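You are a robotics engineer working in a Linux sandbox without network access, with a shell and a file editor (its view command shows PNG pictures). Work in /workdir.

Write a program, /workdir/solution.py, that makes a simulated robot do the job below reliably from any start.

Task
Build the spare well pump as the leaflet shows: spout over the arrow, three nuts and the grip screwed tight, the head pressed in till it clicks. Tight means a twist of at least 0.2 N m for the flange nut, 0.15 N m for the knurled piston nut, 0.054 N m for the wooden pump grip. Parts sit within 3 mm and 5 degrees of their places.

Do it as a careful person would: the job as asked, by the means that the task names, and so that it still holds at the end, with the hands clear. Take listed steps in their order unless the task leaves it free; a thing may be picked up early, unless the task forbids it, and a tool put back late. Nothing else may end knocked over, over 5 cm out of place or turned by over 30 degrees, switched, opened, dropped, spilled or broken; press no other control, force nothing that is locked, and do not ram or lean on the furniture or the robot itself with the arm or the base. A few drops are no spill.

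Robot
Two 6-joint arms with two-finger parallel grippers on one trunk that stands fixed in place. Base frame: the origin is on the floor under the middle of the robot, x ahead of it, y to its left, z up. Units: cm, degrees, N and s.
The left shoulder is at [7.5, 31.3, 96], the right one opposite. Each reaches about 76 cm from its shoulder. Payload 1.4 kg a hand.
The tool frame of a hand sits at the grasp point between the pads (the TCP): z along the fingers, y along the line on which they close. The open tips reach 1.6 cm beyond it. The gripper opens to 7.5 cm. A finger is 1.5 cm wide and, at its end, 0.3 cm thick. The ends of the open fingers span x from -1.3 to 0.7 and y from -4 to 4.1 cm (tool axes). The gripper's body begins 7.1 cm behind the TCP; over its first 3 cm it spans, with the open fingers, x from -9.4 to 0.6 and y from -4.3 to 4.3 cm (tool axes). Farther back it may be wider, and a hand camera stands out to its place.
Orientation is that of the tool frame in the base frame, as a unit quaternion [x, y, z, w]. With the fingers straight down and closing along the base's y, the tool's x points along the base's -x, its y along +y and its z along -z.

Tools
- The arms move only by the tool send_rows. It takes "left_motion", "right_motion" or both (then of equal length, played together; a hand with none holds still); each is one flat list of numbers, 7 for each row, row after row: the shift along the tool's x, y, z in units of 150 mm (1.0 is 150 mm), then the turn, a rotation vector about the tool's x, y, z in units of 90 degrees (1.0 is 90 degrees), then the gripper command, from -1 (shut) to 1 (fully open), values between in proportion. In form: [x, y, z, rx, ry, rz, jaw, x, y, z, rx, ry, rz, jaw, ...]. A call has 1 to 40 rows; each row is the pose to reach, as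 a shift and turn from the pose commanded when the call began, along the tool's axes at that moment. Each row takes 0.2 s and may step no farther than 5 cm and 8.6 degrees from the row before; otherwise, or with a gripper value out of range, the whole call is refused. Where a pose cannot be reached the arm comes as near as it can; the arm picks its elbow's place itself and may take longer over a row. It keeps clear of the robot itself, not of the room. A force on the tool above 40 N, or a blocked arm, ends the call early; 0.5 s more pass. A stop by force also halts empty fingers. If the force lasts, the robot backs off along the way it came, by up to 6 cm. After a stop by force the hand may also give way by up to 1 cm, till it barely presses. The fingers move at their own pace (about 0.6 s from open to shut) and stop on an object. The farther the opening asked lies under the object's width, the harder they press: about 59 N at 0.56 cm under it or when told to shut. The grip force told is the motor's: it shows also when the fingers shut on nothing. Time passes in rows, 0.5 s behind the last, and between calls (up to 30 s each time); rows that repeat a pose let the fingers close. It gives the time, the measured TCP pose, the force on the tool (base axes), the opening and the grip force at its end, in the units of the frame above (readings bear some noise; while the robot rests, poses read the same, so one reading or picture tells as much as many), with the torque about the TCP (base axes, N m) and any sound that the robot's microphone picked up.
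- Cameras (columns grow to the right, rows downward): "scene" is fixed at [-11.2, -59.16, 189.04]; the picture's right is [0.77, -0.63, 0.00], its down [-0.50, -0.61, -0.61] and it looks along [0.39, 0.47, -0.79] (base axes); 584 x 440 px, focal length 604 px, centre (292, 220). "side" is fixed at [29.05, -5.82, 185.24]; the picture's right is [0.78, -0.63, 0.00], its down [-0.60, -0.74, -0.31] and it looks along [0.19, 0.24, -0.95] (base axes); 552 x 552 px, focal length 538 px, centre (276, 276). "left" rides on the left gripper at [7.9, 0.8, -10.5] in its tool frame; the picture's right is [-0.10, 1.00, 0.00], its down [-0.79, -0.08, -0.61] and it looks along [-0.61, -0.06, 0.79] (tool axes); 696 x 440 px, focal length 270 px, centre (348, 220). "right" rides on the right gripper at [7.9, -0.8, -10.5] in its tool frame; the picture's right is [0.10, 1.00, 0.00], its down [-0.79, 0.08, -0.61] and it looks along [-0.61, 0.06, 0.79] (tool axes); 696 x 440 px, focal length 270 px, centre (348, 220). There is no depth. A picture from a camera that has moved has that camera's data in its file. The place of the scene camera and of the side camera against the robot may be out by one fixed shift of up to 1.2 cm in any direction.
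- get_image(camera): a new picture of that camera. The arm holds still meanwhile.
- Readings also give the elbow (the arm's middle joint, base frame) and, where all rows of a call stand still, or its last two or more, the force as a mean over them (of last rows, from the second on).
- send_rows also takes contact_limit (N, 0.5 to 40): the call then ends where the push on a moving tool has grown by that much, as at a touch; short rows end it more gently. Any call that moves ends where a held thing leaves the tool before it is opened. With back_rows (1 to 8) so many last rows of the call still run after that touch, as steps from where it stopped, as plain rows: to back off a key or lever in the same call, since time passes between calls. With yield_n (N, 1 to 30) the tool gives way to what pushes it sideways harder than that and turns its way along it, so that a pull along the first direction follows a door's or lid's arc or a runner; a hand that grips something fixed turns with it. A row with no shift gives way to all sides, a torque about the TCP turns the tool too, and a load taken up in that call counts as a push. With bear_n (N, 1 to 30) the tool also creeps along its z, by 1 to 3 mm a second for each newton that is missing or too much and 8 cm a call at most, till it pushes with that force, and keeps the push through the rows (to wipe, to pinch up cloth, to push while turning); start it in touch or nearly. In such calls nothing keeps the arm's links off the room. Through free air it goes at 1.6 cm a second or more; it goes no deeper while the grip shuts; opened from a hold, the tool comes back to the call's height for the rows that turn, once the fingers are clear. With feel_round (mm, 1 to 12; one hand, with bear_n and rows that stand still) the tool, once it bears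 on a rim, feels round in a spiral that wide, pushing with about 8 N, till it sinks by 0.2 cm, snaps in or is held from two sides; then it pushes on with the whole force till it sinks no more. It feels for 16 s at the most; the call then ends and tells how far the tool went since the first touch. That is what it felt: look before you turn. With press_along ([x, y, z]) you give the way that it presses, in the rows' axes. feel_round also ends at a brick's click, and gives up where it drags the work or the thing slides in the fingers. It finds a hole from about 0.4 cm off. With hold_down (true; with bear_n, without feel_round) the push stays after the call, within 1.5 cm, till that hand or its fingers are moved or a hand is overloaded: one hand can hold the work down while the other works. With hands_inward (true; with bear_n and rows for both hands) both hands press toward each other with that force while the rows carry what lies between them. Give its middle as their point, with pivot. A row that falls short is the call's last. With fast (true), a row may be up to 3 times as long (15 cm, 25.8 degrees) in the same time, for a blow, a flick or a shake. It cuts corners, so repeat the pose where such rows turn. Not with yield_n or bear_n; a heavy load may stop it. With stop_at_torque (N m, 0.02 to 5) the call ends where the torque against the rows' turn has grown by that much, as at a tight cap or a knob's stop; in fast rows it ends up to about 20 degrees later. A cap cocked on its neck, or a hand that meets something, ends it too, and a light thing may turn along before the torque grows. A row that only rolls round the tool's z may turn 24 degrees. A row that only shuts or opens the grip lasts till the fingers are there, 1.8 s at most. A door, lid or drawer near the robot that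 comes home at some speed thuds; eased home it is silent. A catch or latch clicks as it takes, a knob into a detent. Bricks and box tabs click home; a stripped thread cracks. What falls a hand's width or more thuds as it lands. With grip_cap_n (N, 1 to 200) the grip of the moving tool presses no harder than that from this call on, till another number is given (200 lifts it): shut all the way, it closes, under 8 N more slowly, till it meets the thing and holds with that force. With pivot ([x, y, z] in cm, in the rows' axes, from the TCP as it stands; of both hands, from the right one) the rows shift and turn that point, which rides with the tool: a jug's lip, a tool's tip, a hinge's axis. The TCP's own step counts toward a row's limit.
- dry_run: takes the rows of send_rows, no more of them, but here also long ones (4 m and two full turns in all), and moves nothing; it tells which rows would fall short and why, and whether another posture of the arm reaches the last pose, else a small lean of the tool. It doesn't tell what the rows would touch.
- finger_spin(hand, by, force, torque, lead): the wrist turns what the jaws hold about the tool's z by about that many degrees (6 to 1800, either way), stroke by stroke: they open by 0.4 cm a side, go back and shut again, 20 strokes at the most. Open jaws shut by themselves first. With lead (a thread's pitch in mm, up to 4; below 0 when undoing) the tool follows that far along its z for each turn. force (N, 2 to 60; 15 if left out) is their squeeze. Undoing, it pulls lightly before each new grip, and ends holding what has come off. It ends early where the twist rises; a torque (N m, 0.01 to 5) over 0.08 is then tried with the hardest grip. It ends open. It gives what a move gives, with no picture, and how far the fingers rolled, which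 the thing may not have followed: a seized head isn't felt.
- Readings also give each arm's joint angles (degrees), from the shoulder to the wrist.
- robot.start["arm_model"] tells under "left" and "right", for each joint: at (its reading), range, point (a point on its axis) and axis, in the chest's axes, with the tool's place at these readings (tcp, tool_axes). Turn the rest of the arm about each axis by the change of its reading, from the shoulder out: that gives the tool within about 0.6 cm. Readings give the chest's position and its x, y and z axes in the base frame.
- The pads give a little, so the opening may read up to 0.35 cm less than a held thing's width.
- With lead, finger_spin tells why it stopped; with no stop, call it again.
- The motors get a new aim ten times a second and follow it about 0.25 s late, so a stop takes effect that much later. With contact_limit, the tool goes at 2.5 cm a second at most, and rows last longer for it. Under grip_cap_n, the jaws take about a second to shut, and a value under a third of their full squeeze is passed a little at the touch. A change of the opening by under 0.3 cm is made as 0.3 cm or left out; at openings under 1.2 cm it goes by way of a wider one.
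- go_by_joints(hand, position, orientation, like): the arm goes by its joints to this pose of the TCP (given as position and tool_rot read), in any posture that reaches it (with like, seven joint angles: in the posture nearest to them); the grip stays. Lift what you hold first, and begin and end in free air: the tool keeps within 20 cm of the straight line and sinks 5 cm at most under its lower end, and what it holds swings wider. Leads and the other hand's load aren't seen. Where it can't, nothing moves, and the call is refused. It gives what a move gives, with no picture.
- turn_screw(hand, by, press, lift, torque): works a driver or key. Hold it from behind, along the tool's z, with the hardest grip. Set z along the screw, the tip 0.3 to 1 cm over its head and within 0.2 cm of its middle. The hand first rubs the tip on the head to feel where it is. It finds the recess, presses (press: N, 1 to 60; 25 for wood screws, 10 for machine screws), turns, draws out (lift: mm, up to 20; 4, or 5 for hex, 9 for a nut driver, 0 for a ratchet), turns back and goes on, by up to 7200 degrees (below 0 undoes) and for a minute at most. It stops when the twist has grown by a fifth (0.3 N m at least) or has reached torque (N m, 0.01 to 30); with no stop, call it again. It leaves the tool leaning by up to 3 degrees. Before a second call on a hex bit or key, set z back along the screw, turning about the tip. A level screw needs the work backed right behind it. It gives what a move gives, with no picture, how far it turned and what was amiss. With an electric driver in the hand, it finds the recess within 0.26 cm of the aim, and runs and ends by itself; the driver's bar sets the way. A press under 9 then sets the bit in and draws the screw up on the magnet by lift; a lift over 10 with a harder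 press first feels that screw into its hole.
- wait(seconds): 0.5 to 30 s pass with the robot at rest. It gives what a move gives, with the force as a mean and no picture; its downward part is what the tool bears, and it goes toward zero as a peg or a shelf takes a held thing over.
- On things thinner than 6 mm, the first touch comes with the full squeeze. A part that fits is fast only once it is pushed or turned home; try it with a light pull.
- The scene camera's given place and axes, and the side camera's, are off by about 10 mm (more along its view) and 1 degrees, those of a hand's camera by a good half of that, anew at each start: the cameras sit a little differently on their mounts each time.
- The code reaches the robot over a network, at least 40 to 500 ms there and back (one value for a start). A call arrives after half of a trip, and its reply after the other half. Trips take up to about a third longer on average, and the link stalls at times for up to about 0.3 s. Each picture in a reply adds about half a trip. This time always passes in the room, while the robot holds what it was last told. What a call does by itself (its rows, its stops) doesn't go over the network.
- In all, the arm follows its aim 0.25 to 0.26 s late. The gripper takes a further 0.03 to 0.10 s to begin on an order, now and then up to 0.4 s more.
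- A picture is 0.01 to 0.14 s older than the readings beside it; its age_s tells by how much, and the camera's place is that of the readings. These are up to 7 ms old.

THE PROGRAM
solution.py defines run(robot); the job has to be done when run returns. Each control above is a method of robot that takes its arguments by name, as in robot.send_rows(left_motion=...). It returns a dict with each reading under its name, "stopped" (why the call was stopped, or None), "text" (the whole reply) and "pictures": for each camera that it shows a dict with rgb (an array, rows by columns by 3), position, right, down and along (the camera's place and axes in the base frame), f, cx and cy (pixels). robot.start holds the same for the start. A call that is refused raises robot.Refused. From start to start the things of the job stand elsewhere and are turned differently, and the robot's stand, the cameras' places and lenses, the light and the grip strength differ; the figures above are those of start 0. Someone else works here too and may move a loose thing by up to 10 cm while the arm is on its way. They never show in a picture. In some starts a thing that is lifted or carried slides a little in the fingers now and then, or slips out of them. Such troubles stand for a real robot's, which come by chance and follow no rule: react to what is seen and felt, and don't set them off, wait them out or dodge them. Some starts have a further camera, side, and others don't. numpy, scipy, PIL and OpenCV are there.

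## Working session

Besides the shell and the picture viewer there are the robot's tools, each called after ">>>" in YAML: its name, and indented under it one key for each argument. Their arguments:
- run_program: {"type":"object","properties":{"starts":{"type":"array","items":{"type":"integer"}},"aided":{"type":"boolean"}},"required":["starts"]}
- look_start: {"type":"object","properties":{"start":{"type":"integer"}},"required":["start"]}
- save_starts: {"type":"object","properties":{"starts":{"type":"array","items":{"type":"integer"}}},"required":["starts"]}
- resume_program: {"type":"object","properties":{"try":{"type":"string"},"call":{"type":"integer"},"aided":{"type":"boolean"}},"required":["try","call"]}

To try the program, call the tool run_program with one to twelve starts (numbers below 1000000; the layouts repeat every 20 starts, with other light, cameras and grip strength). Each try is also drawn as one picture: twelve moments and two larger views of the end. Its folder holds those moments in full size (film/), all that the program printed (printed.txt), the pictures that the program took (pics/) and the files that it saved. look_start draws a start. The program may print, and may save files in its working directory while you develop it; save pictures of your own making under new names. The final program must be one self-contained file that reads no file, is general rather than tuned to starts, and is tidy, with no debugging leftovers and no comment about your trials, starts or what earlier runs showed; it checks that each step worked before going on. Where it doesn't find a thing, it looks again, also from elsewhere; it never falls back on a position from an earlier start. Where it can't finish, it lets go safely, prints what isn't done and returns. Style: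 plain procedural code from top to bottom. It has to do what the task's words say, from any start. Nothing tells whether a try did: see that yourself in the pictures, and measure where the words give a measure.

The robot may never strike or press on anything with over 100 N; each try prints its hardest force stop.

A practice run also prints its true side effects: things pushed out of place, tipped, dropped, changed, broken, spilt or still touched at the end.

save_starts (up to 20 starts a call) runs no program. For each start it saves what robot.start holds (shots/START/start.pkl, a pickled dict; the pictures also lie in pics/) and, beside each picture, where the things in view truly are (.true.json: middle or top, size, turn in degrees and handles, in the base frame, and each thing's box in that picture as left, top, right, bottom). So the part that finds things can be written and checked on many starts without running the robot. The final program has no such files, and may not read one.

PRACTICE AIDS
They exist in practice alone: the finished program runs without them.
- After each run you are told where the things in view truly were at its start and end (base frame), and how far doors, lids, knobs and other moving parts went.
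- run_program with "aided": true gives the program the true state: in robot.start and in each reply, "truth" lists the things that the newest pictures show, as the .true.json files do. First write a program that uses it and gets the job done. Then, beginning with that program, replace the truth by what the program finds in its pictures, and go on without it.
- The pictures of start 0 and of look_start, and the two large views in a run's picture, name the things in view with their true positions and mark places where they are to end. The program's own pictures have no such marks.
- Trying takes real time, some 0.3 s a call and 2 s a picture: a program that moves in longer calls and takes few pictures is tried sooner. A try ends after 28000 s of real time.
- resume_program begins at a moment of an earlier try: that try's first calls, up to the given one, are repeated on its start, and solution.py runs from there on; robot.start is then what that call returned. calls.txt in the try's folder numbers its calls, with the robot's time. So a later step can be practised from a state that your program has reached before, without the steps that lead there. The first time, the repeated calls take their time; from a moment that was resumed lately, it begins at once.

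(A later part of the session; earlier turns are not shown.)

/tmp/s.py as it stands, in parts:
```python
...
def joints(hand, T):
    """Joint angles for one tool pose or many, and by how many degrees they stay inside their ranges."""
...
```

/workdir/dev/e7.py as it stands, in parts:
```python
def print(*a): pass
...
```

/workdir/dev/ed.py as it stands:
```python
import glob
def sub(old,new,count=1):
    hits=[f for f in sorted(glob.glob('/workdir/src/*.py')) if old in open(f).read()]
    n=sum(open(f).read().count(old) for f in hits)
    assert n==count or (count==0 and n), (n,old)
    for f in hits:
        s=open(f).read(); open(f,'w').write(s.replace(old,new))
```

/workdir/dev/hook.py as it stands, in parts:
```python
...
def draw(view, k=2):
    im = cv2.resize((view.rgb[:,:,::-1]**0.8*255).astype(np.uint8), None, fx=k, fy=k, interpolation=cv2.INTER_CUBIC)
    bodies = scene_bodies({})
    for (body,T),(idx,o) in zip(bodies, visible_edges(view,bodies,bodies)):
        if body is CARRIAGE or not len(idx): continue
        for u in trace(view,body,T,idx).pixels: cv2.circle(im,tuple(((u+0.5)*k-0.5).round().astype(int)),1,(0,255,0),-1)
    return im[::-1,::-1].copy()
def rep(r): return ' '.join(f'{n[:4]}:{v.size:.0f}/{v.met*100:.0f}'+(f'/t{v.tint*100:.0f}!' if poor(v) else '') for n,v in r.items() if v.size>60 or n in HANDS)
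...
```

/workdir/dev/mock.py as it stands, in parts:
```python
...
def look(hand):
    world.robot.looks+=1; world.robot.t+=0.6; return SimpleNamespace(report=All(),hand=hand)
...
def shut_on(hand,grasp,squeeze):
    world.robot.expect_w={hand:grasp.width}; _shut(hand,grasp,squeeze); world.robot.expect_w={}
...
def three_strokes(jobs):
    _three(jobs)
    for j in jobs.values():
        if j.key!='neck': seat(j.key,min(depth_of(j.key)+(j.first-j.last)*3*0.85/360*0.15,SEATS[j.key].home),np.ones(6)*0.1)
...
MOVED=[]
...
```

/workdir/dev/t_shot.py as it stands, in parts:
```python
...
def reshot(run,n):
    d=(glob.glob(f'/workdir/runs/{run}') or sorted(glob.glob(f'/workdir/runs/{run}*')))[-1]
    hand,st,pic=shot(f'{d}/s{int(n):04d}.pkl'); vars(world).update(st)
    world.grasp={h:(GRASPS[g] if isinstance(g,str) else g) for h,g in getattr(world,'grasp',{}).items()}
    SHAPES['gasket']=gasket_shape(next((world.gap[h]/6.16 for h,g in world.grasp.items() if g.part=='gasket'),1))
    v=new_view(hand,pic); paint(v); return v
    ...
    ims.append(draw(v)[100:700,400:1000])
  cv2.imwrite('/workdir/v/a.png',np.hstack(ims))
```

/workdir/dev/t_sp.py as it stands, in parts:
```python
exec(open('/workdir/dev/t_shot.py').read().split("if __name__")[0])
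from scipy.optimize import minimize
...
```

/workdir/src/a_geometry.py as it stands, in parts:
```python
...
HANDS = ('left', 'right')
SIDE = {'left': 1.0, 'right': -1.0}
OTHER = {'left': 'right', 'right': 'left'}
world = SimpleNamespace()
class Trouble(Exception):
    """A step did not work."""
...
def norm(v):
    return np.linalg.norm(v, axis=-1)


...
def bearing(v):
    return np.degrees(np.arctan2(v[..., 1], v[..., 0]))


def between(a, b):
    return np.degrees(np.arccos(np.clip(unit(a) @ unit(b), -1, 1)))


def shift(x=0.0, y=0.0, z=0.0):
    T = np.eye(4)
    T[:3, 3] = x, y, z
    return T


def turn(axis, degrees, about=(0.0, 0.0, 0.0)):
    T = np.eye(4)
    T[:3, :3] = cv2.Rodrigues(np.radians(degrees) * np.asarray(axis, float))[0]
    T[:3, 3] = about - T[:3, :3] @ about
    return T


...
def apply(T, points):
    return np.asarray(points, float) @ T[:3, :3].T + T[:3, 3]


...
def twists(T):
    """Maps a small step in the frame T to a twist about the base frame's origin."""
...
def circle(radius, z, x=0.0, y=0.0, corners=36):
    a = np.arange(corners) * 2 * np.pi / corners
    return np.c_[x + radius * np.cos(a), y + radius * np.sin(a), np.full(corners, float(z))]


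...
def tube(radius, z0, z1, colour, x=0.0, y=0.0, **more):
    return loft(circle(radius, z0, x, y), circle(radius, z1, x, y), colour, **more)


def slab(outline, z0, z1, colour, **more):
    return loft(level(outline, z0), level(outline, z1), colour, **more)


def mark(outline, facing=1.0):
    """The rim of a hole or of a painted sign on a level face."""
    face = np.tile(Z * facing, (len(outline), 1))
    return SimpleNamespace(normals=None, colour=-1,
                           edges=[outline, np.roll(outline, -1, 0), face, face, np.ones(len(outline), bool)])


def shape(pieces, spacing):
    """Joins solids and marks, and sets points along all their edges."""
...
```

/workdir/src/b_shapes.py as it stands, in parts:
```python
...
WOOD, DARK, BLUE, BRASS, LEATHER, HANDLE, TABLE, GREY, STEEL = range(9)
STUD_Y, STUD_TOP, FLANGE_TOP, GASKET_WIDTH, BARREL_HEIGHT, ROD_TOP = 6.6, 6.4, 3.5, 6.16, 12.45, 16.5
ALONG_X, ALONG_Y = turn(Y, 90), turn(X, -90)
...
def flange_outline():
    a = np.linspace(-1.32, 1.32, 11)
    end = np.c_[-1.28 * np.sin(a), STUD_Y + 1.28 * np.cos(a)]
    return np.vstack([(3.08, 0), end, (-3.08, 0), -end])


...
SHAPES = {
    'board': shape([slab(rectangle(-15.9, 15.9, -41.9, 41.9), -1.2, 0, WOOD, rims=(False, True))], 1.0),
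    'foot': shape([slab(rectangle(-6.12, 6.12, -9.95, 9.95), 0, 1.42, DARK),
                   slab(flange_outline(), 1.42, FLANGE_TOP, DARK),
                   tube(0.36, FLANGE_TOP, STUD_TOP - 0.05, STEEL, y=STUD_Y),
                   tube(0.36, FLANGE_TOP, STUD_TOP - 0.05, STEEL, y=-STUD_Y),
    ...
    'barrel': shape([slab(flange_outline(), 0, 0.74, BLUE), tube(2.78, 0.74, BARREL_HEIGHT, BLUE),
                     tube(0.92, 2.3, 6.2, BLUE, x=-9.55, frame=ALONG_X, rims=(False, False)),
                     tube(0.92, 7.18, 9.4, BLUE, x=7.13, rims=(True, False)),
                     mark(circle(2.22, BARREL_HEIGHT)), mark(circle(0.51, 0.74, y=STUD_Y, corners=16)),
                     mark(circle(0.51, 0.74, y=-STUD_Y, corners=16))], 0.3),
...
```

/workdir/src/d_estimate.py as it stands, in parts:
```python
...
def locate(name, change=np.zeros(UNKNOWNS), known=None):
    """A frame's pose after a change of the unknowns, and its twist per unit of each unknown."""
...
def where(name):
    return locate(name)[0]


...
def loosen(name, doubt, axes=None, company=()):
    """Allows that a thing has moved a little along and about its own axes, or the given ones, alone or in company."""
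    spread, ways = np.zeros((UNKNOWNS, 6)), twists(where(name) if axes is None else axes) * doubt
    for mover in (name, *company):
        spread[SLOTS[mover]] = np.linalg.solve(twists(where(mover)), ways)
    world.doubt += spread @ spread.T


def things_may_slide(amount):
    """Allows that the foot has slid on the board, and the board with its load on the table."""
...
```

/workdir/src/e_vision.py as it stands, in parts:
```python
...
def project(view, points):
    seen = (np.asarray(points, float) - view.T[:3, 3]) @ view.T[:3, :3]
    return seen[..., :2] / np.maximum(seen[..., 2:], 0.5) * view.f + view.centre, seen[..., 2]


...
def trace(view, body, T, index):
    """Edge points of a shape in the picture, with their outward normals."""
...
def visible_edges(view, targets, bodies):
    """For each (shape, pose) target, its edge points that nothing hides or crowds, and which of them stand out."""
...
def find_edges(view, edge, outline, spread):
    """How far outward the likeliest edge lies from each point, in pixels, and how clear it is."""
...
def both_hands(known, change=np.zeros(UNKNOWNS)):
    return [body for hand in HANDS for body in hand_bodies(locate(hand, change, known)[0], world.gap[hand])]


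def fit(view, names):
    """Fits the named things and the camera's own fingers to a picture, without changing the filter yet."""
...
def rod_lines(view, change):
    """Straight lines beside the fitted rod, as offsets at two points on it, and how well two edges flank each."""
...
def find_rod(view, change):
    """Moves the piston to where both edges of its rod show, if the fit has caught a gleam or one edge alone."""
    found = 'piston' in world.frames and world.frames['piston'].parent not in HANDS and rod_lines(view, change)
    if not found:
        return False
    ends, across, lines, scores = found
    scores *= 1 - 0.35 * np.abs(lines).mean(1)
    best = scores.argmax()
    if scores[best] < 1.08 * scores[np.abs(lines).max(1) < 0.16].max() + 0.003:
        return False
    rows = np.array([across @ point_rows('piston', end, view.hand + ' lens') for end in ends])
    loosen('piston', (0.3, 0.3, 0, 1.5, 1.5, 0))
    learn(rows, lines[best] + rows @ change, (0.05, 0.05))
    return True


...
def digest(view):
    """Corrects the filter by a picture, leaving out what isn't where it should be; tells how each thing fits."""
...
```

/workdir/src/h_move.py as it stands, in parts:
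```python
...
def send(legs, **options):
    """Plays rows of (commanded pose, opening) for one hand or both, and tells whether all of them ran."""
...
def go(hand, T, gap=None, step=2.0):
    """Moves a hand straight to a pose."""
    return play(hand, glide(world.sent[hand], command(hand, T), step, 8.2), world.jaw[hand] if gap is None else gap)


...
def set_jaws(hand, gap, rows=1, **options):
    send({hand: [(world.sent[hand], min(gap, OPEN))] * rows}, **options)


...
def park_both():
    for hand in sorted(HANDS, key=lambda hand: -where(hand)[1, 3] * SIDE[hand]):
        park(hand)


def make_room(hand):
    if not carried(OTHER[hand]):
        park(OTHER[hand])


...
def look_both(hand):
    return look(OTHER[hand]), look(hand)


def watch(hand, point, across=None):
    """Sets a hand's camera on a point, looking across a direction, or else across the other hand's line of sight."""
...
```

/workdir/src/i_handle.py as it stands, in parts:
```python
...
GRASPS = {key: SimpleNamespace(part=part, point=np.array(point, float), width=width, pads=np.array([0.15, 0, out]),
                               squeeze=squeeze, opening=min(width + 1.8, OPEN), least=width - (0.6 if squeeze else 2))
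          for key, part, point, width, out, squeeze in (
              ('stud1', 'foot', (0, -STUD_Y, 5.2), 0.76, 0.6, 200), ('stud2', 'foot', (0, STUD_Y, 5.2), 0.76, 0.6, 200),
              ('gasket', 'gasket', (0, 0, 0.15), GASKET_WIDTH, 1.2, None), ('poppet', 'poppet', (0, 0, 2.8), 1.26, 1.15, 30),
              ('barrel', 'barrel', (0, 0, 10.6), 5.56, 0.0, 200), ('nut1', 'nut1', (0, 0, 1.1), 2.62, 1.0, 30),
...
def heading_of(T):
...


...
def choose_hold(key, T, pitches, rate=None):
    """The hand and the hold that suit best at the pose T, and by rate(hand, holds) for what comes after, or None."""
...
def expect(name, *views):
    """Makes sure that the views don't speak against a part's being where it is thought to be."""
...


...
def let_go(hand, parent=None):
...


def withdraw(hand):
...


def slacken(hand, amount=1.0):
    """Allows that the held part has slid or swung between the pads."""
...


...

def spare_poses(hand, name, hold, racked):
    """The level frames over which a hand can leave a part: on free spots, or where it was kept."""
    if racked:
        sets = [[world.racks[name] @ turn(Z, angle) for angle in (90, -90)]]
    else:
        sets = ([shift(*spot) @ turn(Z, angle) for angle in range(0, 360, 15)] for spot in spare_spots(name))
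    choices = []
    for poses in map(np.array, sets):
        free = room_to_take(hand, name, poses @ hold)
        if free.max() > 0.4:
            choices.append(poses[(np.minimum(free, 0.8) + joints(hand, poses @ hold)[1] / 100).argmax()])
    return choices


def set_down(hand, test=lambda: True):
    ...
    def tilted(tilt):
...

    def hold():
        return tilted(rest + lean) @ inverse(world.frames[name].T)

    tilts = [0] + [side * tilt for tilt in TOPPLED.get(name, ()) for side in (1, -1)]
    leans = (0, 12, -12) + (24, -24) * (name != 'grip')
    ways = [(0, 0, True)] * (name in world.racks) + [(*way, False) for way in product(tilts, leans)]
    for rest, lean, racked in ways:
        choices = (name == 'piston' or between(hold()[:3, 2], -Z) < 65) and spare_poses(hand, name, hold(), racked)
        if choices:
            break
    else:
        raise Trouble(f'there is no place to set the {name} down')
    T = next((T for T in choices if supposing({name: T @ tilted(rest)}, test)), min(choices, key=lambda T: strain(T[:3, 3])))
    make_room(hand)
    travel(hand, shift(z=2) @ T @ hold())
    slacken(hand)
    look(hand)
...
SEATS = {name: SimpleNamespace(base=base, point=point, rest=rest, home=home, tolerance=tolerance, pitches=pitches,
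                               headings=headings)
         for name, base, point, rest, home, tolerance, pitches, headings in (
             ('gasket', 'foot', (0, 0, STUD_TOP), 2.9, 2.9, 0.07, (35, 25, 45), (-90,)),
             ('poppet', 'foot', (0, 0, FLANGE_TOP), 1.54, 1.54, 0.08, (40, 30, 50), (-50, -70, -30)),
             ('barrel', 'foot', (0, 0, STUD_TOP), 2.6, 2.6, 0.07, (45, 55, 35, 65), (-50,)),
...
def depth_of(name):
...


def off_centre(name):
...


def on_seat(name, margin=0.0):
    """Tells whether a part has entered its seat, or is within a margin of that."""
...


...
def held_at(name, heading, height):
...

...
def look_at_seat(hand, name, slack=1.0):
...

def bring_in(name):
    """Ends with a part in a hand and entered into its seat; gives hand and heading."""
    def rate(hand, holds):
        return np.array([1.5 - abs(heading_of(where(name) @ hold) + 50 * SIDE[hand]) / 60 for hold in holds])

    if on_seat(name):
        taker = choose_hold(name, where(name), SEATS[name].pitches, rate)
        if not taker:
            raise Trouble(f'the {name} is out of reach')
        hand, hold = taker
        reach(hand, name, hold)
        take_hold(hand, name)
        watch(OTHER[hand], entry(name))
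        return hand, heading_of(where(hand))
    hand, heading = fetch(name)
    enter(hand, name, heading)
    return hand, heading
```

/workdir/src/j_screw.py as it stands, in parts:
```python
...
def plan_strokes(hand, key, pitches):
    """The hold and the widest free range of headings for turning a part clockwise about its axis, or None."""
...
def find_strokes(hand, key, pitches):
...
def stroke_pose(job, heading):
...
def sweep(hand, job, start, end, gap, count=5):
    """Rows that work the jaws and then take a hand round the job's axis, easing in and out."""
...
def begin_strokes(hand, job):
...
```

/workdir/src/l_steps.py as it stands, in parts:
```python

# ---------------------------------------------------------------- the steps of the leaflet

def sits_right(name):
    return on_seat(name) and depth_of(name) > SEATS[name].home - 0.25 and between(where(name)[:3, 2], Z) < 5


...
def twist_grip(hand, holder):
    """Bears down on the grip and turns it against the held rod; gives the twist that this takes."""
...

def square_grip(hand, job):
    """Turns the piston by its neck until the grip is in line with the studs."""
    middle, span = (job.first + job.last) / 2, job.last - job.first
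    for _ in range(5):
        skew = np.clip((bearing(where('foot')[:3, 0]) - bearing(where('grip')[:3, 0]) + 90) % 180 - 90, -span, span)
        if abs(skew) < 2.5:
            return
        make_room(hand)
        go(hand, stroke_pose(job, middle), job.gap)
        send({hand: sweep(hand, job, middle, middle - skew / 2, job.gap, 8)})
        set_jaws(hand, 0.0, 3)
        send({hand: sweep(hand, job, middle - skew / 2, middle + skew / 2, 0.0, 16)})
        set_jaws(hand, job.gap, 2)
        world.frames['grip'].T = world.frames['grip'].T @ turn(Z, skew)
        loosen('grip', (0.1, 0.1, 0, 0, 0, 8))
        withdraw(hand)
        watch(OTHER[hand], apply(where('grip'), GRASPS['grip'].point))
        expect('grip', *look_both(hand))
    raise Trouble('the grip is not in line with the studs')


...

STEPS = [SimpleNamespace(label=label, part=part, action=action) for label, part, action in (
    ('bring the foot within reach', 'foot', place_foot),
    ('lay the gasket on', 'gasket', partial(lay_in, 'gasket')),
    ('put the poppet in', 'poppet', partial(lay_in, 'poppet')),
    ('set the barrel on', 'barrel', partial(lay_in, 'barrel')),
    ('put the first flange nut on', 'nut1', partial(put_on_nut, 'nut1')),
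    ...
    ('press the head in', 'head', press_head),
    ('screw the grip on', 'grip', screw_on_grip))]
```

```bash
cd /workdir; cp -r src v/src_old_12; cd dev; PYTHONPATH=.:$PYTHONPATH python - <<'E'
from ed import sub
sub('''def slab(outline, z0, z1, colour, **more):''','''def pipe(radius, path, colour):
    """Tubes along a path of (x, z) points, with a rim at its end."""
    points = np.insert(np.array(path), 1, 0, 1)
    return [tube(radius, 0, norm(b - a), colour, frame=shift(*a) @ turn(Y, between(b - a, Z)),
                 rims=(False, np.array_equal(b, points[-1]))) for a, b in zip(points, points[1:])]


def slab(outline, z0, z1, colour, **more):''',1)
sub('''                     tube(0.92, 2.3, 6.2, BLUE, x=-9.55, frame=ALONG_X, rims=(False, False)),
                     tube(0.92, 7.18, 9.4, BLUE, x=7.13, rims=(True, False)),
''','''                     *pipe(0.82, [(2.3, 9.58), (5.9, 9.58), (6.65, 9.2), (7.08, 8.5), (7.3, 7.28)], BLUE),
''',1)
sub('''    found = 'piston' in world.frames and world.frames['piston'].parent not in HANDS and rod_lines(view, change)
''','''    free = 'piston' in world.frames and world.frames['piston'].parent not in HANDS and not on_seat('head')
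    found = free and rod_lines(view, change)
''',1)
src=open('../src/l_steps.py').read()
a=src.index('def square_grip'); b=src.index('STEPS = [')
src=src[:a]+'''def view_pump():
    """Looks at the foot's plate, and at the grip from two sides."""
    things_may_slide(3)
    park_both()
    watch('right', apply(where('foot'), (6, 0, 1.5)), Y)
    expect('foot', look('right'))
    for hand in HANDS[::-1]:
        watch(hand, apply(where('grip'), GRASPS['grip'].point))
    expect('grip', *look_both('right'))


def turn_grip(angle, period, tolerance):
    """Turns the piston by its neck until the grip makes an angle with the studs, or that and whole periods."""
    slack = 0
    for _ in range(8):
        view_pump()
        skew = (angle + bearing(where('foot')[:3, 0]) - bearing(where('grip')[:3, 0]) + period / 2) % period - period / 2
        if abs(skew) < tolerance:
            return
        # The soft pads and wrist take up the first degrees of a turn.
        slack += 1.5 * (abs(skew) < 10)
        hand = 'left' if plan_strokes('left', 'neck', NECK_PITCHES) else 'right'
        job = find_strokes(hand, 'neck', NECK_PITCHES)
        half = np.sign(skew) * min(abs(skew) + slack, job.first - job.last) / 2
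        middle = (job.first + job.last) / 2
        job.first, job.last = middle - half, middle + half
        make_room(hand)
        begin_strokes(hand, job)
        shut_on(hand, GRASPS['neck'], 200)
        send({hand: sweep(hand, job, job.first, job.last, 0.0, 16)})
        set_jaws(hand, job.gap, 2)
        world.frames['grip'].T = world.frames['grip'].T @ turn(Z, 2 * half)
        loosen('grip', (0.1, 0.1, 0, 0, 0, 8))
        withdraw(hand)
    raise Trouble('the grip does not turn as it should')


def tighten_grip(hand, heading):
    """Holds the grip on the rod while the other hand turns the rod into it."""
    other = OTHER[hand]
    go(hand, held_at('grip', heading, -0.3 - max(depth_of('grip'), SEATS['grip'].rest)), step=0.15)
    look_at_seat(hand, 'grip')
    job = find_strokes(other, 'neck', NECK_PITCHES)
    job.first, job.last = job.last, job.first
    for degrees in [1900] + 6 * [750]:
        begin_strokes(other, job)
        for _ in range(degrees // (3 * (job.last - job.first))):
            three_strokes({other: job})
            things_may_slide(1)
            slacken(hand, 0.5)
            look(other)
        go(other, stroke_pose(job, (job.first + job.last) / 2))
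        twist = twist_grip(hand, other)
        withdraw(other)
        go(hand, held_at('grip', heading, -SEATS['grip'].home - 0.3), step=0.2)
        look_at_seat(hand, 'grip')
        if twist > 0.1 and depth_of('grip') > SEATS['grip'].home - 0.15:
            return
    raise Trouble('the grip does not get tight')


def screw_on_grip():
    if on_seat('grip') and not plan_retake('grip'):
        turn_grip(45, 90, 10)
    hand, heading = bring_in('grip')
    by_socket = world.grasp[hand] is GRASPS['socket']
    try:
        if by_socket:
            go(hand, held_at('grip', heading, -SEATS['grip'].rest), step=0.15)
        else:
            tighten_grip(hand, heading)
    finally:
        # The grip may have caught its thread, so it is never carried off from here.
        if hand in world.grasp:
            let_go(hand, 'barrel')
    loosen('grip', (0.1, 0.1, 0.1, 1, 1, 4))
    expect('grip', *look_both(hand))
    if by_socket:
        screw_on_grip()


'''+src[b:]
open('../src/l_steps.py','w').write(src)
sub('''    ('screw the grip on', 'grip', screw_on_grip))]''','''    ('screw the grip on', 'grip', screw_on_grip),
    ('turn the grip in line with the studs', 'grip', partial(turn_grip, 0, 180, 2)))]''',1)
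sub('''# ---------------------------------------------------------------- the steps of the leaflet
''','''# ---------------------------------------------------------------- the steps of the leaflet

NECK_PITCHES = (92, 85)

''',1)
sub('''def bring_in(name):
    """Ends with a part in a hand and entered into its seat; gives hand and heading."""
    def rate(hand, holds):
        return np.array([1.5 - abs(heading_of(where(name) @ hold) + 50 * SIDE[hand]) / 60 for hold in holds])

    if on_seat(name):
        taker = choose_hold(name, where(name), SEATS[name].pitches, rate)
''','''def plan_retake(name):
    """The hand and the hold for a part that is on its seat, or None."""
    def rate(hand, holds):
        return np.array([1.5 - abs(heading_of(where(name) @ hold) + 50 * SIDE[hand]) / 60 for hold in holds])

    return choose_hold(name, where(name), SEATS[name].pitches, rate)


def bring_in(name):
    """Ends with a part in a hand and entered into its seat; gives hand and heading."""
    if on_seat(name):
        taker = plan_retake(name)
''',1)
sub('''def spare_poses(hand, name, hold, racked):
    """The level frames over which a hand can leave a part: on free spots, or where it was kept."""''','''def spare_poses(hand, name, hold, racked, outward):
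    """The level frames over which a hand can leave a part: on free spots, or where it was kept.

    They are turned so that a direction in them points away from the robot as far as the hand allows.
    """''',1)
sub('''            choices.append(poses[(np.minimum(free, 0.8) + joints(hand, poses @ hold)[1] / 100).argmax()])
''','''            scores = np.minimum(free, 0.8) + joints(hand, poses @ hold)[1] / 100 + poses[:, 0, :3] @ outward
            choices.append(poses[(scores - 9 * (free <= 0.4)).argmax()])
''',1)
sub('''        choices = (name == 'piston' or between(hold()[:3, 2], -Z) < 65) and spare_poses(hand, name, hold(), racked)
''','''        outward = tilted(rest)[:3, 2] * (name in ('knurl', 'grip'))
        choices = (name == 'piston' or between(hold()[:3, 2], -Z) < 65) and spare_poses(hand, name, hold(), racked, outward)
''',1)
E
cat mtop.py | head -60; grep -n "ALONG_X" ../src/*.py; grep -n "square_grip\|STEPS" *.py | head -20
```

```text
import sys,copy
exec(open('/workdir/dev/mock.py').read().split("if __name__")[0])
CASES={'gasket':[(Y,0)],'poppet':[(Y,68),(Y,125)],'nut1':[(Y,45),(Y,90),(Y,180)],'seal':[(Y,90),(Y,180)],'knurl':[(Y,90),(Y,180)],'head':[(Y,90),(Y,148),(Y,180)],'grip':[(Y,86),(X,28)],'piston':[(Y,96)]}
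only=[a for a in sys.argv[1:] if a in CASES] or list(CASES)
def state(): 
    d=dict(vars(world)); g=d.pop('grasp'); d.pop('done'); return copy.deepcopy(d)
for s in [int(a) for a in sys.argv[1:] if a.isdigit()]:
    rng=np.random.default_rng(s+int(os.environ.get('SEED',0)))
    setup(s); park_both(); seen=set()
    for step in STEPS:
        n=step.part
        if n in only and n not in seen:
            seen.add(n); S=state()
            for ax,tilt in CASES[n]:
                vars(world).update(copy.deepcopy(S)); world.grasp={}; park_both()
                for _ in range(500):
                    p=where(n)[:3,3]+rng.uniform(0,0.6)*(entry(n)-where(n)[:3,3])+rng.normal(0,3.5,3); p[2]=ground(p)
                    T=shift(*p)@turn(Z,rng.uniform(0,360))@grounded(n,turn(ax,tilt))
                    pts=apply(T,SHAPES[n].at)
                    if distance(pts,obstacles([n])+racks()).min()>0.2 and len(set(ground(pts)))==1: break
                lay(n,T); MOVED.clear(); t0=time.time(); c0=world.robot.calls
                try:
                    if V: print('  case',n,pp(T))
                    h,hd=fetch(n); res=f'ok {h[0]} p{between(where(h)[:3,2],-Z):.0f}'
                except (Trouble,Refused) as e: res=f'FAIL {e} '+str([f.name for f in traceback.extract_tb(e.__traceback__)[1:]])
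                print(s,n,pp(T),res,*MOVED,f'calls {world.robot.calls-c0} cpu {time.time()-t0:.0f}',flush=True)
            vars(world).update(S); world.grasp={}
        if seen>=set(only): break
        step.action()
../src/b_shapes.py:7:ALONG_X, ALONG_Y = turn(Y, 90), turn(X, -90)
../src/b_shapes.py:30:                   tube(0.92, -7.5, -2.5, DARK, x=-2.5, frame=ALONG_X, rims=(True, False)),
hook.py:129:for _i, _s in enumerate(STEPS): _step(_i, _s)
hook.py:133:    d['done'] = [STEPS.index(s) for s in world.done] + ([i] if i is not None else [])
hook.py:139:    world.done = [STEPS[i] for i in world.done]; world.grasp = {h: GRASPS[k] for h, k in world.grasp.items()}
mock.py:55:_sq=square_grip
mock.py:56:def square_grip(h,j):
mock.py:103:        step=STEPS[0]; park_both()
mock.py:104:        for step in STEPS[:last]:
mtop.py:10:    for step in STEPS:
x11.py:20:    if key == 'grip' and not DEV.drops and len(world.done) == len(STEPS) - 1 and not world.failures['screw the grip on']:
```

```bash
cd /workdir/dev; cat mock.py; cat mall.sh; grep -n "TOPPLED" -A6 ../src/f_find.py | head -40
```

```text
exec(open('/workdir/dev/off.py').read())
from lay import layout
import traceback
class Refused(Exception): pass
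class Fake:
    Refused=Refused
    def __init__(s,st):
        s.start=st; s.T={h:read_pose(st,h) for h in HANDS}; s.gap=dict.fromkeys(HANDS,7.5); s.t=0; s.calls=0; s.looks=0; s.low=9
    def send_rows(s,**k):
        s.calls+=1; r=dict(stopped=None,text='')
        for h in HANDS:
            m=k.get(h+'_motion')
            if m:
                m=np.array(m).reshape(-1,7)
                if len(m)>40: raise Refused('too many rows')
                prev=np.eye(4); f=3 if k.get('fast') else 1
                for row in m:
                    P=pose(row[:6]*(15,15,15,90,90,90)); d=step_of(inverse(prev)@P); prev=P
                    if norm(d[:3])>5*f or norm(d[3:])>8.6*f or abs(row[6])>1: raise Refused(f'step {d}')
                    room=joints(h,s.T[h]@P)[1]
                    if room<-1: print('   out of reach',h,hp(s.T[h]@P),room); r['text']+='out of reach'; break
                    last=P
                s.T[h]=s.T[h]@last if room>=-1 else s.T[h]; g=(m[-1,6]+1)/2*7.5; n=len(m)
                w=world.grasp[h].width if h in world.grasp else getattr(s,'expect_w',{}).get(h,0)
                s.gap[h]=max(g,w-0.15) if not (h in world.grasp and world.grasp[h].part=='gasket') else g
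        s.t+=0.2*n+0.7
        for h in HANDS:
            r[h+'_position']=s.T[h][:3,3]; r[h+'_tool_rot']=Rotation.from_matrix(s.T[h][:3,:3]).as_quat(); r[h+'_finger_gap']=s.gap[h]
            r[h+'_grip_force']=6; r[h+'_force']=[0,0,0]; r[h+'_wrist_torque']=[0,0,0.35 if s.gap[h]<0.05 else 0]
        return r
ARM_GUESS[:]=0; GIVE[:]=0
good=SimpleNamespace(size=100,met=1,tint=1,vague=False)
class All(dict):
    def __contains__(s,k): return True
    def __getitem__(s,k): return good
    def get(s,k): return good
def look(hand):
    world.robot.looks+=1; world.robot.t+=0.6; return SimpleNamespace(report=All(),hand=hand)
picture=look
def find_foot(hand,guess,stud): lay('foot',guess); world.robot.looks+=1
def examine(name):
    m=apply(where(name),MARKS[name][1]); h='left' if m[1]>0 else 'right'; make_room(h); watch(h,m); watch(h,m,unit((m-apply(where(h),LENS[h][:3,3]))*(1,1,0))); MOVED.append('ex')
def find_on_seat(name,views): seat(name,SEATS[name].rest,np.ones(6)*0.1)
_shut=shut_on
def shut_on(hand,grasp,squeeze):
    world.robot.expect_w={hand:grasp.width}; _shut(hand,grasp,squeeze); world.robot.expect_w={}
_three=three_strokes
def three_strokes(jobs):
    _three(jobs)
    for j in jobs.values():
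        if j.key!='neck': seat(j.key,min(depth_of(j.key)+(j.first-j.last)*3*0.85/360*0.15,SEATS[j.key].home),np.ones(6)*0.1)
def twist_grip(hand,holder,_f=twist_grip): _f(hand,holder); return 1
def push(hand,st,_f=push):
    world.clicked|=norm(st[0][2])>24; return _f(hand,st)
_sq=square_grip
def square_grip(h,j):
    _sq(h,j); MOVED.append('sq%.0f'%((bearing(where('foot')[:3,0])-bearing(where('grip')[:3,0])+90)%180-90))
def wrap_log(name,fmt):
    f=globals()[name]
    def g(*a,**k):
        if V: print('     ',name,fmt(*a))
        return f(*a,**k)
    globals()[name]=g
V='-v' in sys.argv
wrap_log('reach',lambda h,k,hold:f'{h} {k} {hp(where(GRASPS[k].part)@hold)}')
wrap_log('drag',lambda k,w,h,hold:f'{k} {w} {h} foot {where("foot")[:2,3]} {bearing(where("foot")[:3,0]):.0f}')
wrap_log('begin_strokes',lambda h,j:f'{h} {j.key} {j.first} {j.last} p{between(j.hold[:3,2],-Z):.0f}')
_sd=set_down
def set_down(h,*a):
    n=world.grasp[h].part; _sd(h,*a); MOVED.append(n[:4]+'(%.0f,%.0f)'%tuple(where(n)[:2,3])+(f'L{between(where(n)[:3,2],Z):.0f}' if where(n)[2,2]<0.98 else ''))
    if V: print('      set_down',MOVED[-1])
_dr=drag
def drag(*a): _dr(*a); MOVED.append('D'+a[2][0])
MOVED=[]
_fw=find_way
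def find_way(hand,goal,gap):
    e=clearance(hand,[where(hand),goal],gap,obstacles(carried(hand)),load_points(hand),where(OTHER[hand]))
    if e.min()<-0.5: MOVED.append(f'LOW{e.round(1)}'+traceback.extract_stack()[-4].name+'/'+traceback.extract_stack()[-3].name)
    return _fw(hand,goal,gap)
_en=enter
def enter(h,n,hd):
    if n[:3]=='nut' and hd*SIDE[h]>-20: MOVED.append(f'{n}{h[0]}@{hd:.0f}')
    _en(h,n,hd)
wrap_log('park',lambda h,*a:h)
def setup(s):
    st=pickle.load(open(f'/workdir/shots/{s}/start.pkl','rb')); begin(Fake(st)); L=layout(s); TP=truth_poses(L)
    set_frame('board',None,TP['board'][0],np.zeros(6)); world.frames['board'].T[2,3]=BOARD_TOP
    for n in PARTS:
        T,tilt=TP[n]
        if tilt>50:
            t=[t for t in L if TN[t['name']]==n][0]; T=shift(*t['centre'])@turn(Z,185 if n=='knurl' else -89)@turn(Y,tilt)@shift(*-np.array(MID[n]))
            if n=='piston' and inside_board(T[:3,3])>inside_board(apply(T,(0,0,16))) and '-f' in sys.argv: T=turn(Z,180,t['centre'])@T
        elif tilt>5:
            c=apply(T,MID[n]); loc=apply(inverse(TP['board'][0]),c); out=TP['board'][0][:3,:3]@(np.array([np.sign(loc[0]),0,0]) if 16-abs(loc[0])<42-abs(loc[1]) else np.array([0,np.sign(loc[1]),0]))
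            T=turn(np.cross(Z,out),tilt,c)@T
        lay(n,T)
    world.racks={n:where(n) for n in ('gasket','grip')}; world.surveys=1
if __name__=='__main__':
  last=int(os.environ.get('N',99))
  for s in [int(a) for a in sys.argv[1:] if a.isdigit()] or range(20):
    MOVED.clear(); setup(s); t0=time.time(); out=[]
    try:
        step=STEPS[0]; park_both()
        for step in STEPS[:last]:
            t=world.robot.t
            if V: print('  ',step.label)
            step.action(); out.append(round(world.robot.t-t))
        park_both(); print(s,'ok',*MOVED,f"foot {where('foot')[:2,3]} {bearing(where('foot')[:3,0]):.0f} t{world.robot.t:.0f} calls {world.robot.calls} looks {world.robot.looks} cpu {time.time()-t0:.0f}",flush=True)
    except (Trouble,Refused) as e:
        print(s,'FAIL',*MOVED,step.label,e,[f.name for f in traceback.extract_tb(e.__traceback__)[1:]],f"foot {where('foot')[:2,3]} {bearing(where('foot')[:3,0]):.0f}",flush=True)
#!/bin/bash
cd /workdir/dev; export OMP_NUM_THREADS=1
(timeout 570 python mock.py 0 1 2 3 4 5 6 7 8 9 $@ > /tmp/m0.txt 2>&1 & timeout 570 python mock.py 10 11 12 13 14 15 16 17 18 19 $@ > /tmp/m1.txt 2>&1; wait); cat /tmp/m0.txt /tmp/m1.txt
23:TOPPLED = {'gasket': (0,), 'poppet': (68, 125), 'nut1': (45, 90, 180), 'nut2': (45, 90, 180), 'piston': (96,),
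24-           'seal': (90,), 'knurl': (90,), 'head': (90, 148, 180), 'grip': (86,)}
25-
26-
27-def grid(xs, ys, z):
28-    return level(np.stack(np.meshgrid(xs, ys, indexing='ij'), -1).reshape(-1, 2), z)
29-
--
113:        tilts += [turn(Y, tilt) for tilt in TOPPLED.get(name, ())] + [turn(X, 28)] * (name == 'grip')
114-    tilts = [grounded(name, T) for T in tilts]
115-    if name == 'gasket':
116-        tilts[0] = shift(z=0.8)
117-    ways = [turn(Z, heading) @ T for T in tilts for heading in range(0, 360, 6 if name == 'piston' else step)
118-            if heading == 0 or abs(T[2, 2]) < 0.99 or name in ('foot', 'gasket', 'barrel', 'grip')]
119-    if name == 'seal':
```

```bash
cd /workdir/dev; python - <<'E'
s=open('mock.py').read()
a=s.index('_sq=square_grip'); b=s.index('def wrap_log')
s=s[:a]+'''_vp=view_pump
def view_pump():
    _vp(); MOVED.append('sq%.0f'%((bearing(where('foot')[:3,0])-bearing(where('grip')[:3,0])+90)%180-90))
'''+s[b:]
open('mock.py','w').write(s)
s=open('x11.py').read().replace('len(STEPS) - 1','len(STEPS) - 2'); open('x11.py','w').write(s)
E
cat > t_j2.py <<'E'
exec(open('/workdir/dev/t_shot.py').read().split("if __name__")[0])
run=sys.argv[1]; ims=[]
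for n in sys.argv[2:]:
    v=reshot(run,n); a=bearing(where('foot')[:3,0]); p=where('foot')[:2,3]
    things_may_slide(1); t0=time.time(); r=digest(v)
    print(n,f"yaw {a:.1f} -> {bearing(where('foot')[:3,0]):.1f} d{where('foot')[:2,3]-p} off{off_centre('grip') if 'grip' in world.frames else ''} {time.time()-t0:.1f}s",rep(r))
    ims.append(cv2.resize(draw(v,k=3,gamma=0.8),(835,528),interpolation=cv2.INTER_AREA))
if len(ims)>=4: cv2.imwrite('/workdir/v/a.png',np.vstack([np.hstack(ims[:2]),np.hstack(ims[2:4])]))
E
export OMP_NUM_THREADS=1; (python mock.py 2 12 -v 2>&1 | grep -A40 "screw the grip" | grep -v "park" | grep "begin_strokes .* neck\|ok\|FAIL\|Error\|line" > /tmp/m.txt &  python t_j2.py 062_start133 815 828 ; python t_j2.py 062_start122 886 890 902; python t_j2.py 062_start136 906 938 640 662 ; wait); cat /tmp/m.txt
```

```text
815 yaw -179.7 -> 179.9 d[-0.01 -0.06] off[0.04 0.1 ] 0.1s barrel:769/0.76/0.85 head:302/0.99/0.82 grip:204/0.74/0.28 piston:59/0.94/1.00 right:108/0.64/0.98
828 yaw -179.7 -> -174.9 d[ 0.88 -0.23] off[0.58 0.3 ] 0.2s barrel:654/0.81/0.94 head:301/0.91/0.74 grip:170/0.77/0.18 piston:68/0.97/1.00 right:98/0.88/0.97
886 yaw -178.9 -> -178.7 d[-0.04  0.11] off[-0.01 -0.14] 0.1s barrel:673/0.83/0.87 head:295/0.91/0.82 grip:213/0.88/0.23 piston:59/0.99/1.00 left:150/0.93/0.94
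890 yaw -178.9 -> -178.1 d[-0.01 -0.  ] off[ 0.   -0.04] 0.1s barrel:654/0.84/0.93 head:292/0.95/0.85 grip:249/0.91/0.20 piston:63/0.99/1.00 left:154/0.93/0.95
902 yaw -178.9 -> -179.0 d[ 0.04 -0.11] off[0.05 0.02] 0.3s barrel:674/0.70/0.90 head:286/0.94/0.87 piston:64/0.98/1.00 left:236/0.98/0.91 grip:257/0.66/0.24
906 yaw -177.9 -> -177.3 d[ 0.05 -0.03] off[0.04 0.01] 0.1s head:302/0.98/0.85 barrel:728/0.83/0.92 grip:197/0.92/0.23 piston:69/0.98/1.00 left:150/1.00/0.96
938 yaw -177.9 -> -173.5 d[-0.01 -0.01] off[ 0.01 -0.05] 0.2s head:306/0.97/0.84 barrel:705/0.82/0.95 grip:235/0.95/0.28 piston:54/0.97/1.00 left:145/1.00/0.95
640 yaw -177.7 -> -178.1 d[-0.03  0.02] off[-22.22 -14.52] 0.2s barrel:926/0.64/0.69 piston:166/0.99/1.00 knurl:71/1.00/0.73 seal:132/1.00/0.99 left:223/0.96/0.96
662 yaw -177.7 -> -176.1 d[-0.09 -0.03] off[-20.59 -14.98] 0.3s barrel:832/0.85/0.92 knurl:41/0.90/0.53 seal:184/0.92/0.80 left:152/0.93/0.97 piston:145/0.77/0.00
      begin_strokes left neck -80 -30 p85
   turn the grip in line with the studs
      begin_strokes left neck -62.72606643452865 -27.273933565471353 p85
2 ok pist(54,-16) knur(44,-11)L90 popp(47,26) seal(54,36) nut2(44,22) nut1(64,-8) Dl Dl sq35 sq0 foot [52.25  4.06] 170 t1064 calls 425 looks 253 cpu 34
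      begin_strokes left neck -80 -30 p85
   turn the grip in line with the studs
      begin_strokes left neck -69.03868625872903 -20.96131374127097 p85
12 ok seal(34,-1) nut1(34,14) Dl Dr sq48 sq0 foot [50.58 -4.01] -177 t970 calls 381 looks 228 cpu 28
```

View /workdir/v/a.png

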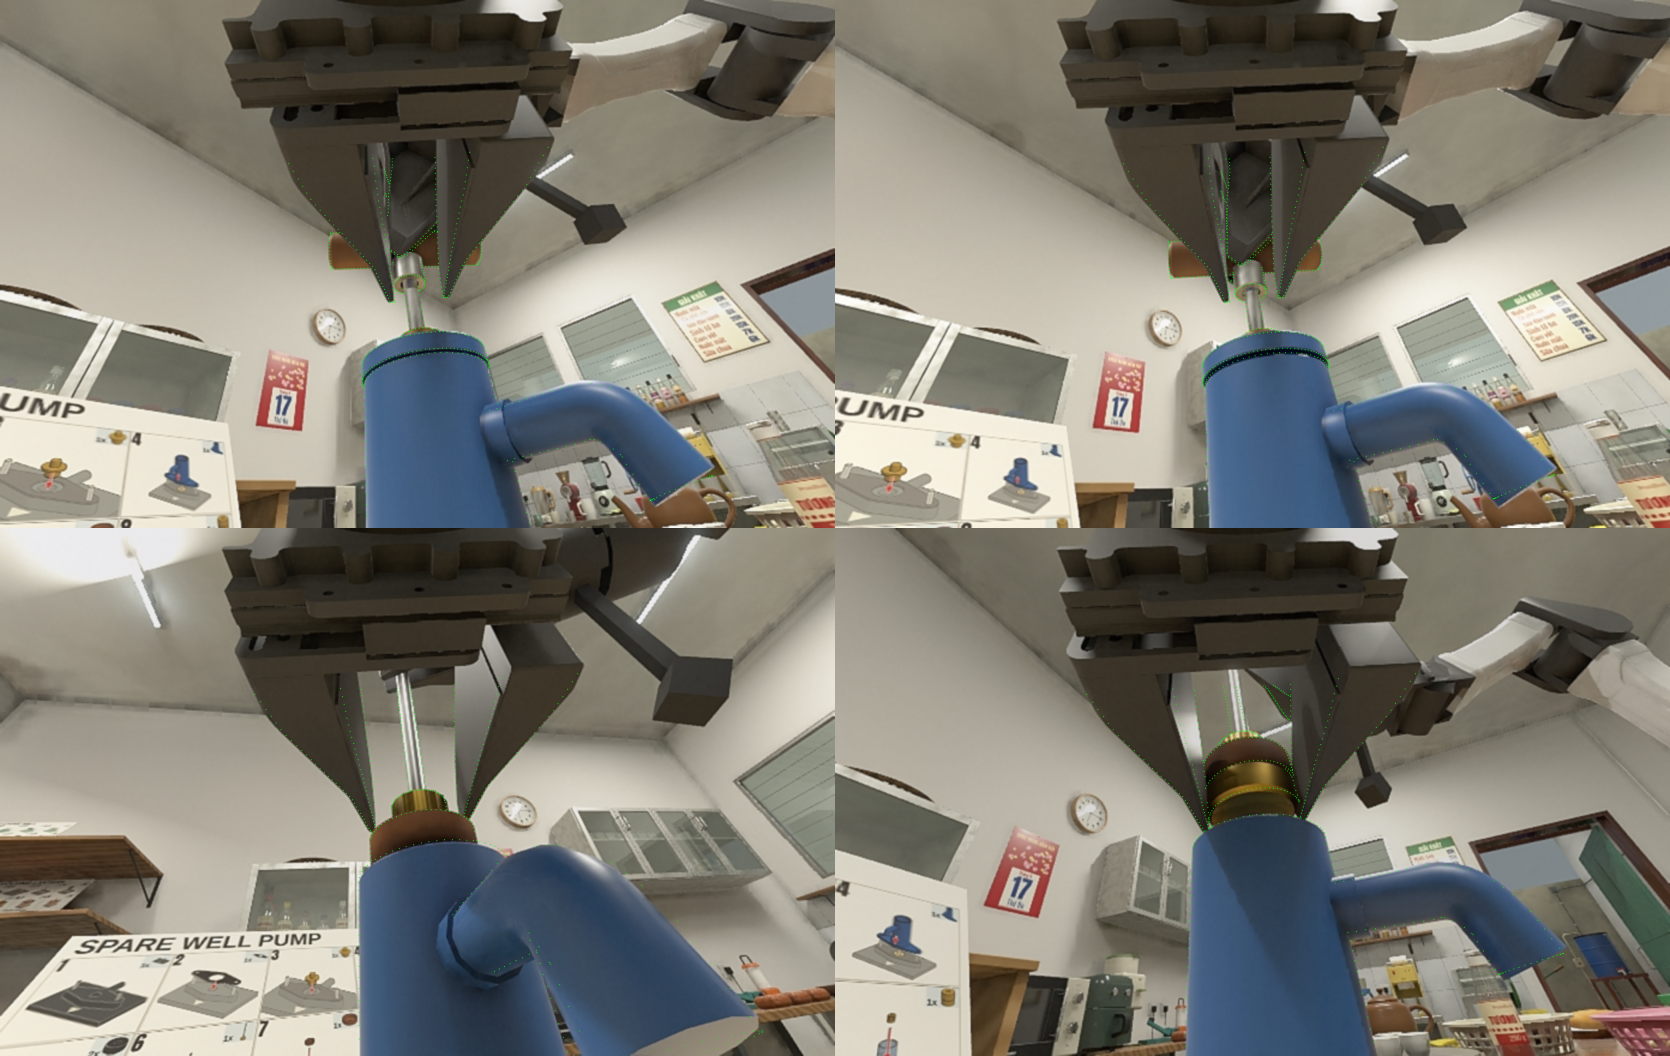

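```bash
cd /workdir/dev; cat > t_sp3.py <<'E'
exec(open('/workdir/dev/t_shot.py').read().split("if __name__")[0])
from scipy.optimize import least_squares
FULL=SHAPES['barrel']
BARE=shape([slab(flange_outline(), 0, 0.74, BLUE), tube(2.78, 0.74, BARREL_HEIGHT, BLUE), mark(circle(2.22, BARREL_HEIGHT))],0.3)
views=[]
for run,ns in (('062_start136',(662,656,906,935,813,817,938,624)),('062_start133',(815,638,772,711,584,590)),('062_start122',(860,781,886,890,713,790,902,912))):
    for n in ns:
        v=reshot(run,n); SHAPES['barrel']=BARE
        ch,_,r=fit(v,[k for k in ('head','board','foot','barrel','grip','piston') if k in world.frames]); v.T=locate(v.hand+' lens',ch)[0]; v.B=locate('barrel',ch)[0]; v.n=(run[-3:],n); v.hands=both_hands({},ch)
        views.append(v)
def path(p):
    z0,x1,R,al,Ln,r=p[:6]; pts=[(3.6,z0)]
    for a in np.linspace(0,al,7): pts.append((x1+R*np.sin(np.radians(a)),z0-R*(1-np.cos(np.radians(a)))))
    pts.append((pts[-1][0]+Ln*np.cos(np.radians(al)),pts[-1][1]-Ln*np.sin(np.radians(al))))
    return pts
def body(p): return shape(pipe(p[5],path(p),BLUE),0.15)
p=np.array([9.58,5.6,1.53,79.6,1.05,0.82])
for it,spread in enumerate((6,4,3,2,1.5,1.5)):
    b=body(p); data=[]
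    for v in views:
        idx,out=visible_edges(v,[(b,v.B)],[(b,v.B),(BARE,v.B)]+v.hands)[0]
        if len(idx)<8: continue
        e=trace(v,b,v.B,idx); m,c=find_edges(v,e,out,spread)
        data.append((v,idx,e,m,c*out,out))
    # numeric derivative of edge points (same topology)
    def pts(q):
        P=pipe(q[5],path(q),BLUE); P0=pipe(p[5],path(p),BLUE); cols=[]
        for a,a0 in zip(P,P0):
            A,Bb=a.edges[:2]; A0,B0=a0.edges[:2]; count=np.ceil(norm(B0-A0)/0.15-0.013).astype(int).clip(1); i=np.repeat(np.arange(len(A)),count)
            t=(np.arange(len(i))-np.repeat(np.cumsum(count)-count,count)+0.5)/count[i]; cols.append(A[i]+(Bb-A)[i]*t[:,None])
        return np.vstack(cols)
    D=np.stack([(pts(p+d)-pts(p))/1e-3 for d in np.eye(6)*1e-3],-1)
    N=6+2*len(data); H=np.diag(np.r_[1/np.array([.3,.5,.5,10,.5,.1])**2,np.tile([1/0.5**2,1/0.4**2],len(data))]); g=np.zeros(N)
    for k,(v,idx,e,m,c,out) in enumerate(data):
        J=np.zeros((len(idx),N)); J[:,:6]=np.einsum('ij,ijk->ik',e.rows[:,:3]@v.B[:3,:3],D[idx])
        J[:,6+2*k]=(e.rows@twists(v.B))[:,5]; J[:,7+2*k]=1
        w=c/(1+(m/spread)**2)**2/(0.5**2+(0.03*v.f/e.depth)**2)*0.3
        H+=J.T@(J*w[:,None]); g+=J.T@(w*m)
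    d=np.linalg.solve(H,g); p=p+d[:6]; print(p.round(3),'yaws',d[6::2].round(1))
print(np.round(path(p),2).tolist(), np.vstack([s.corners for s in body(p).solids]).max(0))
b=body(p); ims=[]
for v in views[:20]:
    k=3; im=cv2.resize((v.rgb[:,:,::-1]**0.8*255).astype(np.uint8),None,fx=k,fy=k,interpolation=cv2.INTER_CUBIC)
    idx,out=visible_edges(v,[(b,v.B)],[(b,v.B),(BARE,v.B)]+v.hands)[0]
    for u in trace(v,b,v.B,idx).pixels: cv2.circle(im,tuple(((u+0.5)*k-0.5).round().astype(int)),2,(0,255,0),-1)
    c=(project(v,apply(v.B,(6,0,8.4)))[0]*k).astype(int).clip(0,(2000,1300)); im=cv2.copyMakeBorder(im,400,400,400,400,0); ims.append(cv2.resize(im[c[1]+100:c[1]+700,c[0]+100:c[0]+700][::-1,::-1],(330,330),interpolation=cv2.INTER_AREA))
cv2.imwrite('/workdir/v/a.png',np.vstack([np.hstack(ims[i:i+5]) for i in range(0,15,5)]))
E
OMP_NUM_THREADS=1 timeout 500 python t_sp3.py
```

```text
[ 9.54  5.65  1.41 74.53  1.25  0.85] yaws [-0.3  0.  -0.6  0.9 -0.5 -0.4  1.6  1.4  0.6 -0.  -0.1 -0.8  0.5 -0.3  0.1  0.2  0.3  0.2  1.3 -0.4 -0.6  0.4]
[ 9.53  5.7   1.31 71.89  1.41  0.86] yaws [ 0.2  0.1 -0.5  0.8 -0.5 -0.4  1.2  1.2  0.5 -0.1 -0.1 -0.8  0.5 -0.   0.   0.1  0.4  0.3  1.  -0.4 -0.6  0.4]
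[ 9.53  5.72  1.25 71.03  1.47  0.86] yaws [ 0.3  0.2 -0.4  0.5 -0.4 -0.3  0.9  0.8  0.4 -0.   0.4 -0.7  0.5  0.1  0.2  0.1  0.3  0.2  0.5 -0.4 -0.5  0.3]
[ 9.53  5.74  1.22 70.67  1.5   0.86] yaws [ 0.2  0.2 -0.2  0.3 -0.4 -0.3  0.6  0.5  0.4 -0.   0.4 -0.7  0.4  0.1  0.2  0.1  0.2  0.2  0.5 -0.3 -0.4  0.2]
[ 9.54  5.74  1.21 70.51  1.52  0.86] yaws [ 0.1  0.2 -0.1  0.2 -0.4 -0.3  0.3  0.3  0.3  0.   0.4 -0.6  0.3  0.1  0.2  0.1  0.   0.1  0.5 -0.3 -0.3  0.1]
[ 9.54  5.74  1.21 70.39  1.52  0.86] yaws [ 0.2  0.2 -0.   0.2 -0.3 -0.3  0.4  0.3  0.3  0.   0.4 -0.6  0.3  0.1  0.2  0.1  0.   0.1  0.5 -0.3 -0.3  0.1]
[[3.6, 9.54], [5.74, 9.54], [5.99, 9.51], [6.22, 9.44], [6.44, 9.32], [6.63, 9.16], [6.77, 8.96], [6.88, 8.74], [7.39, 7.3]] [ 8.2   0.86 10.4 ]
```

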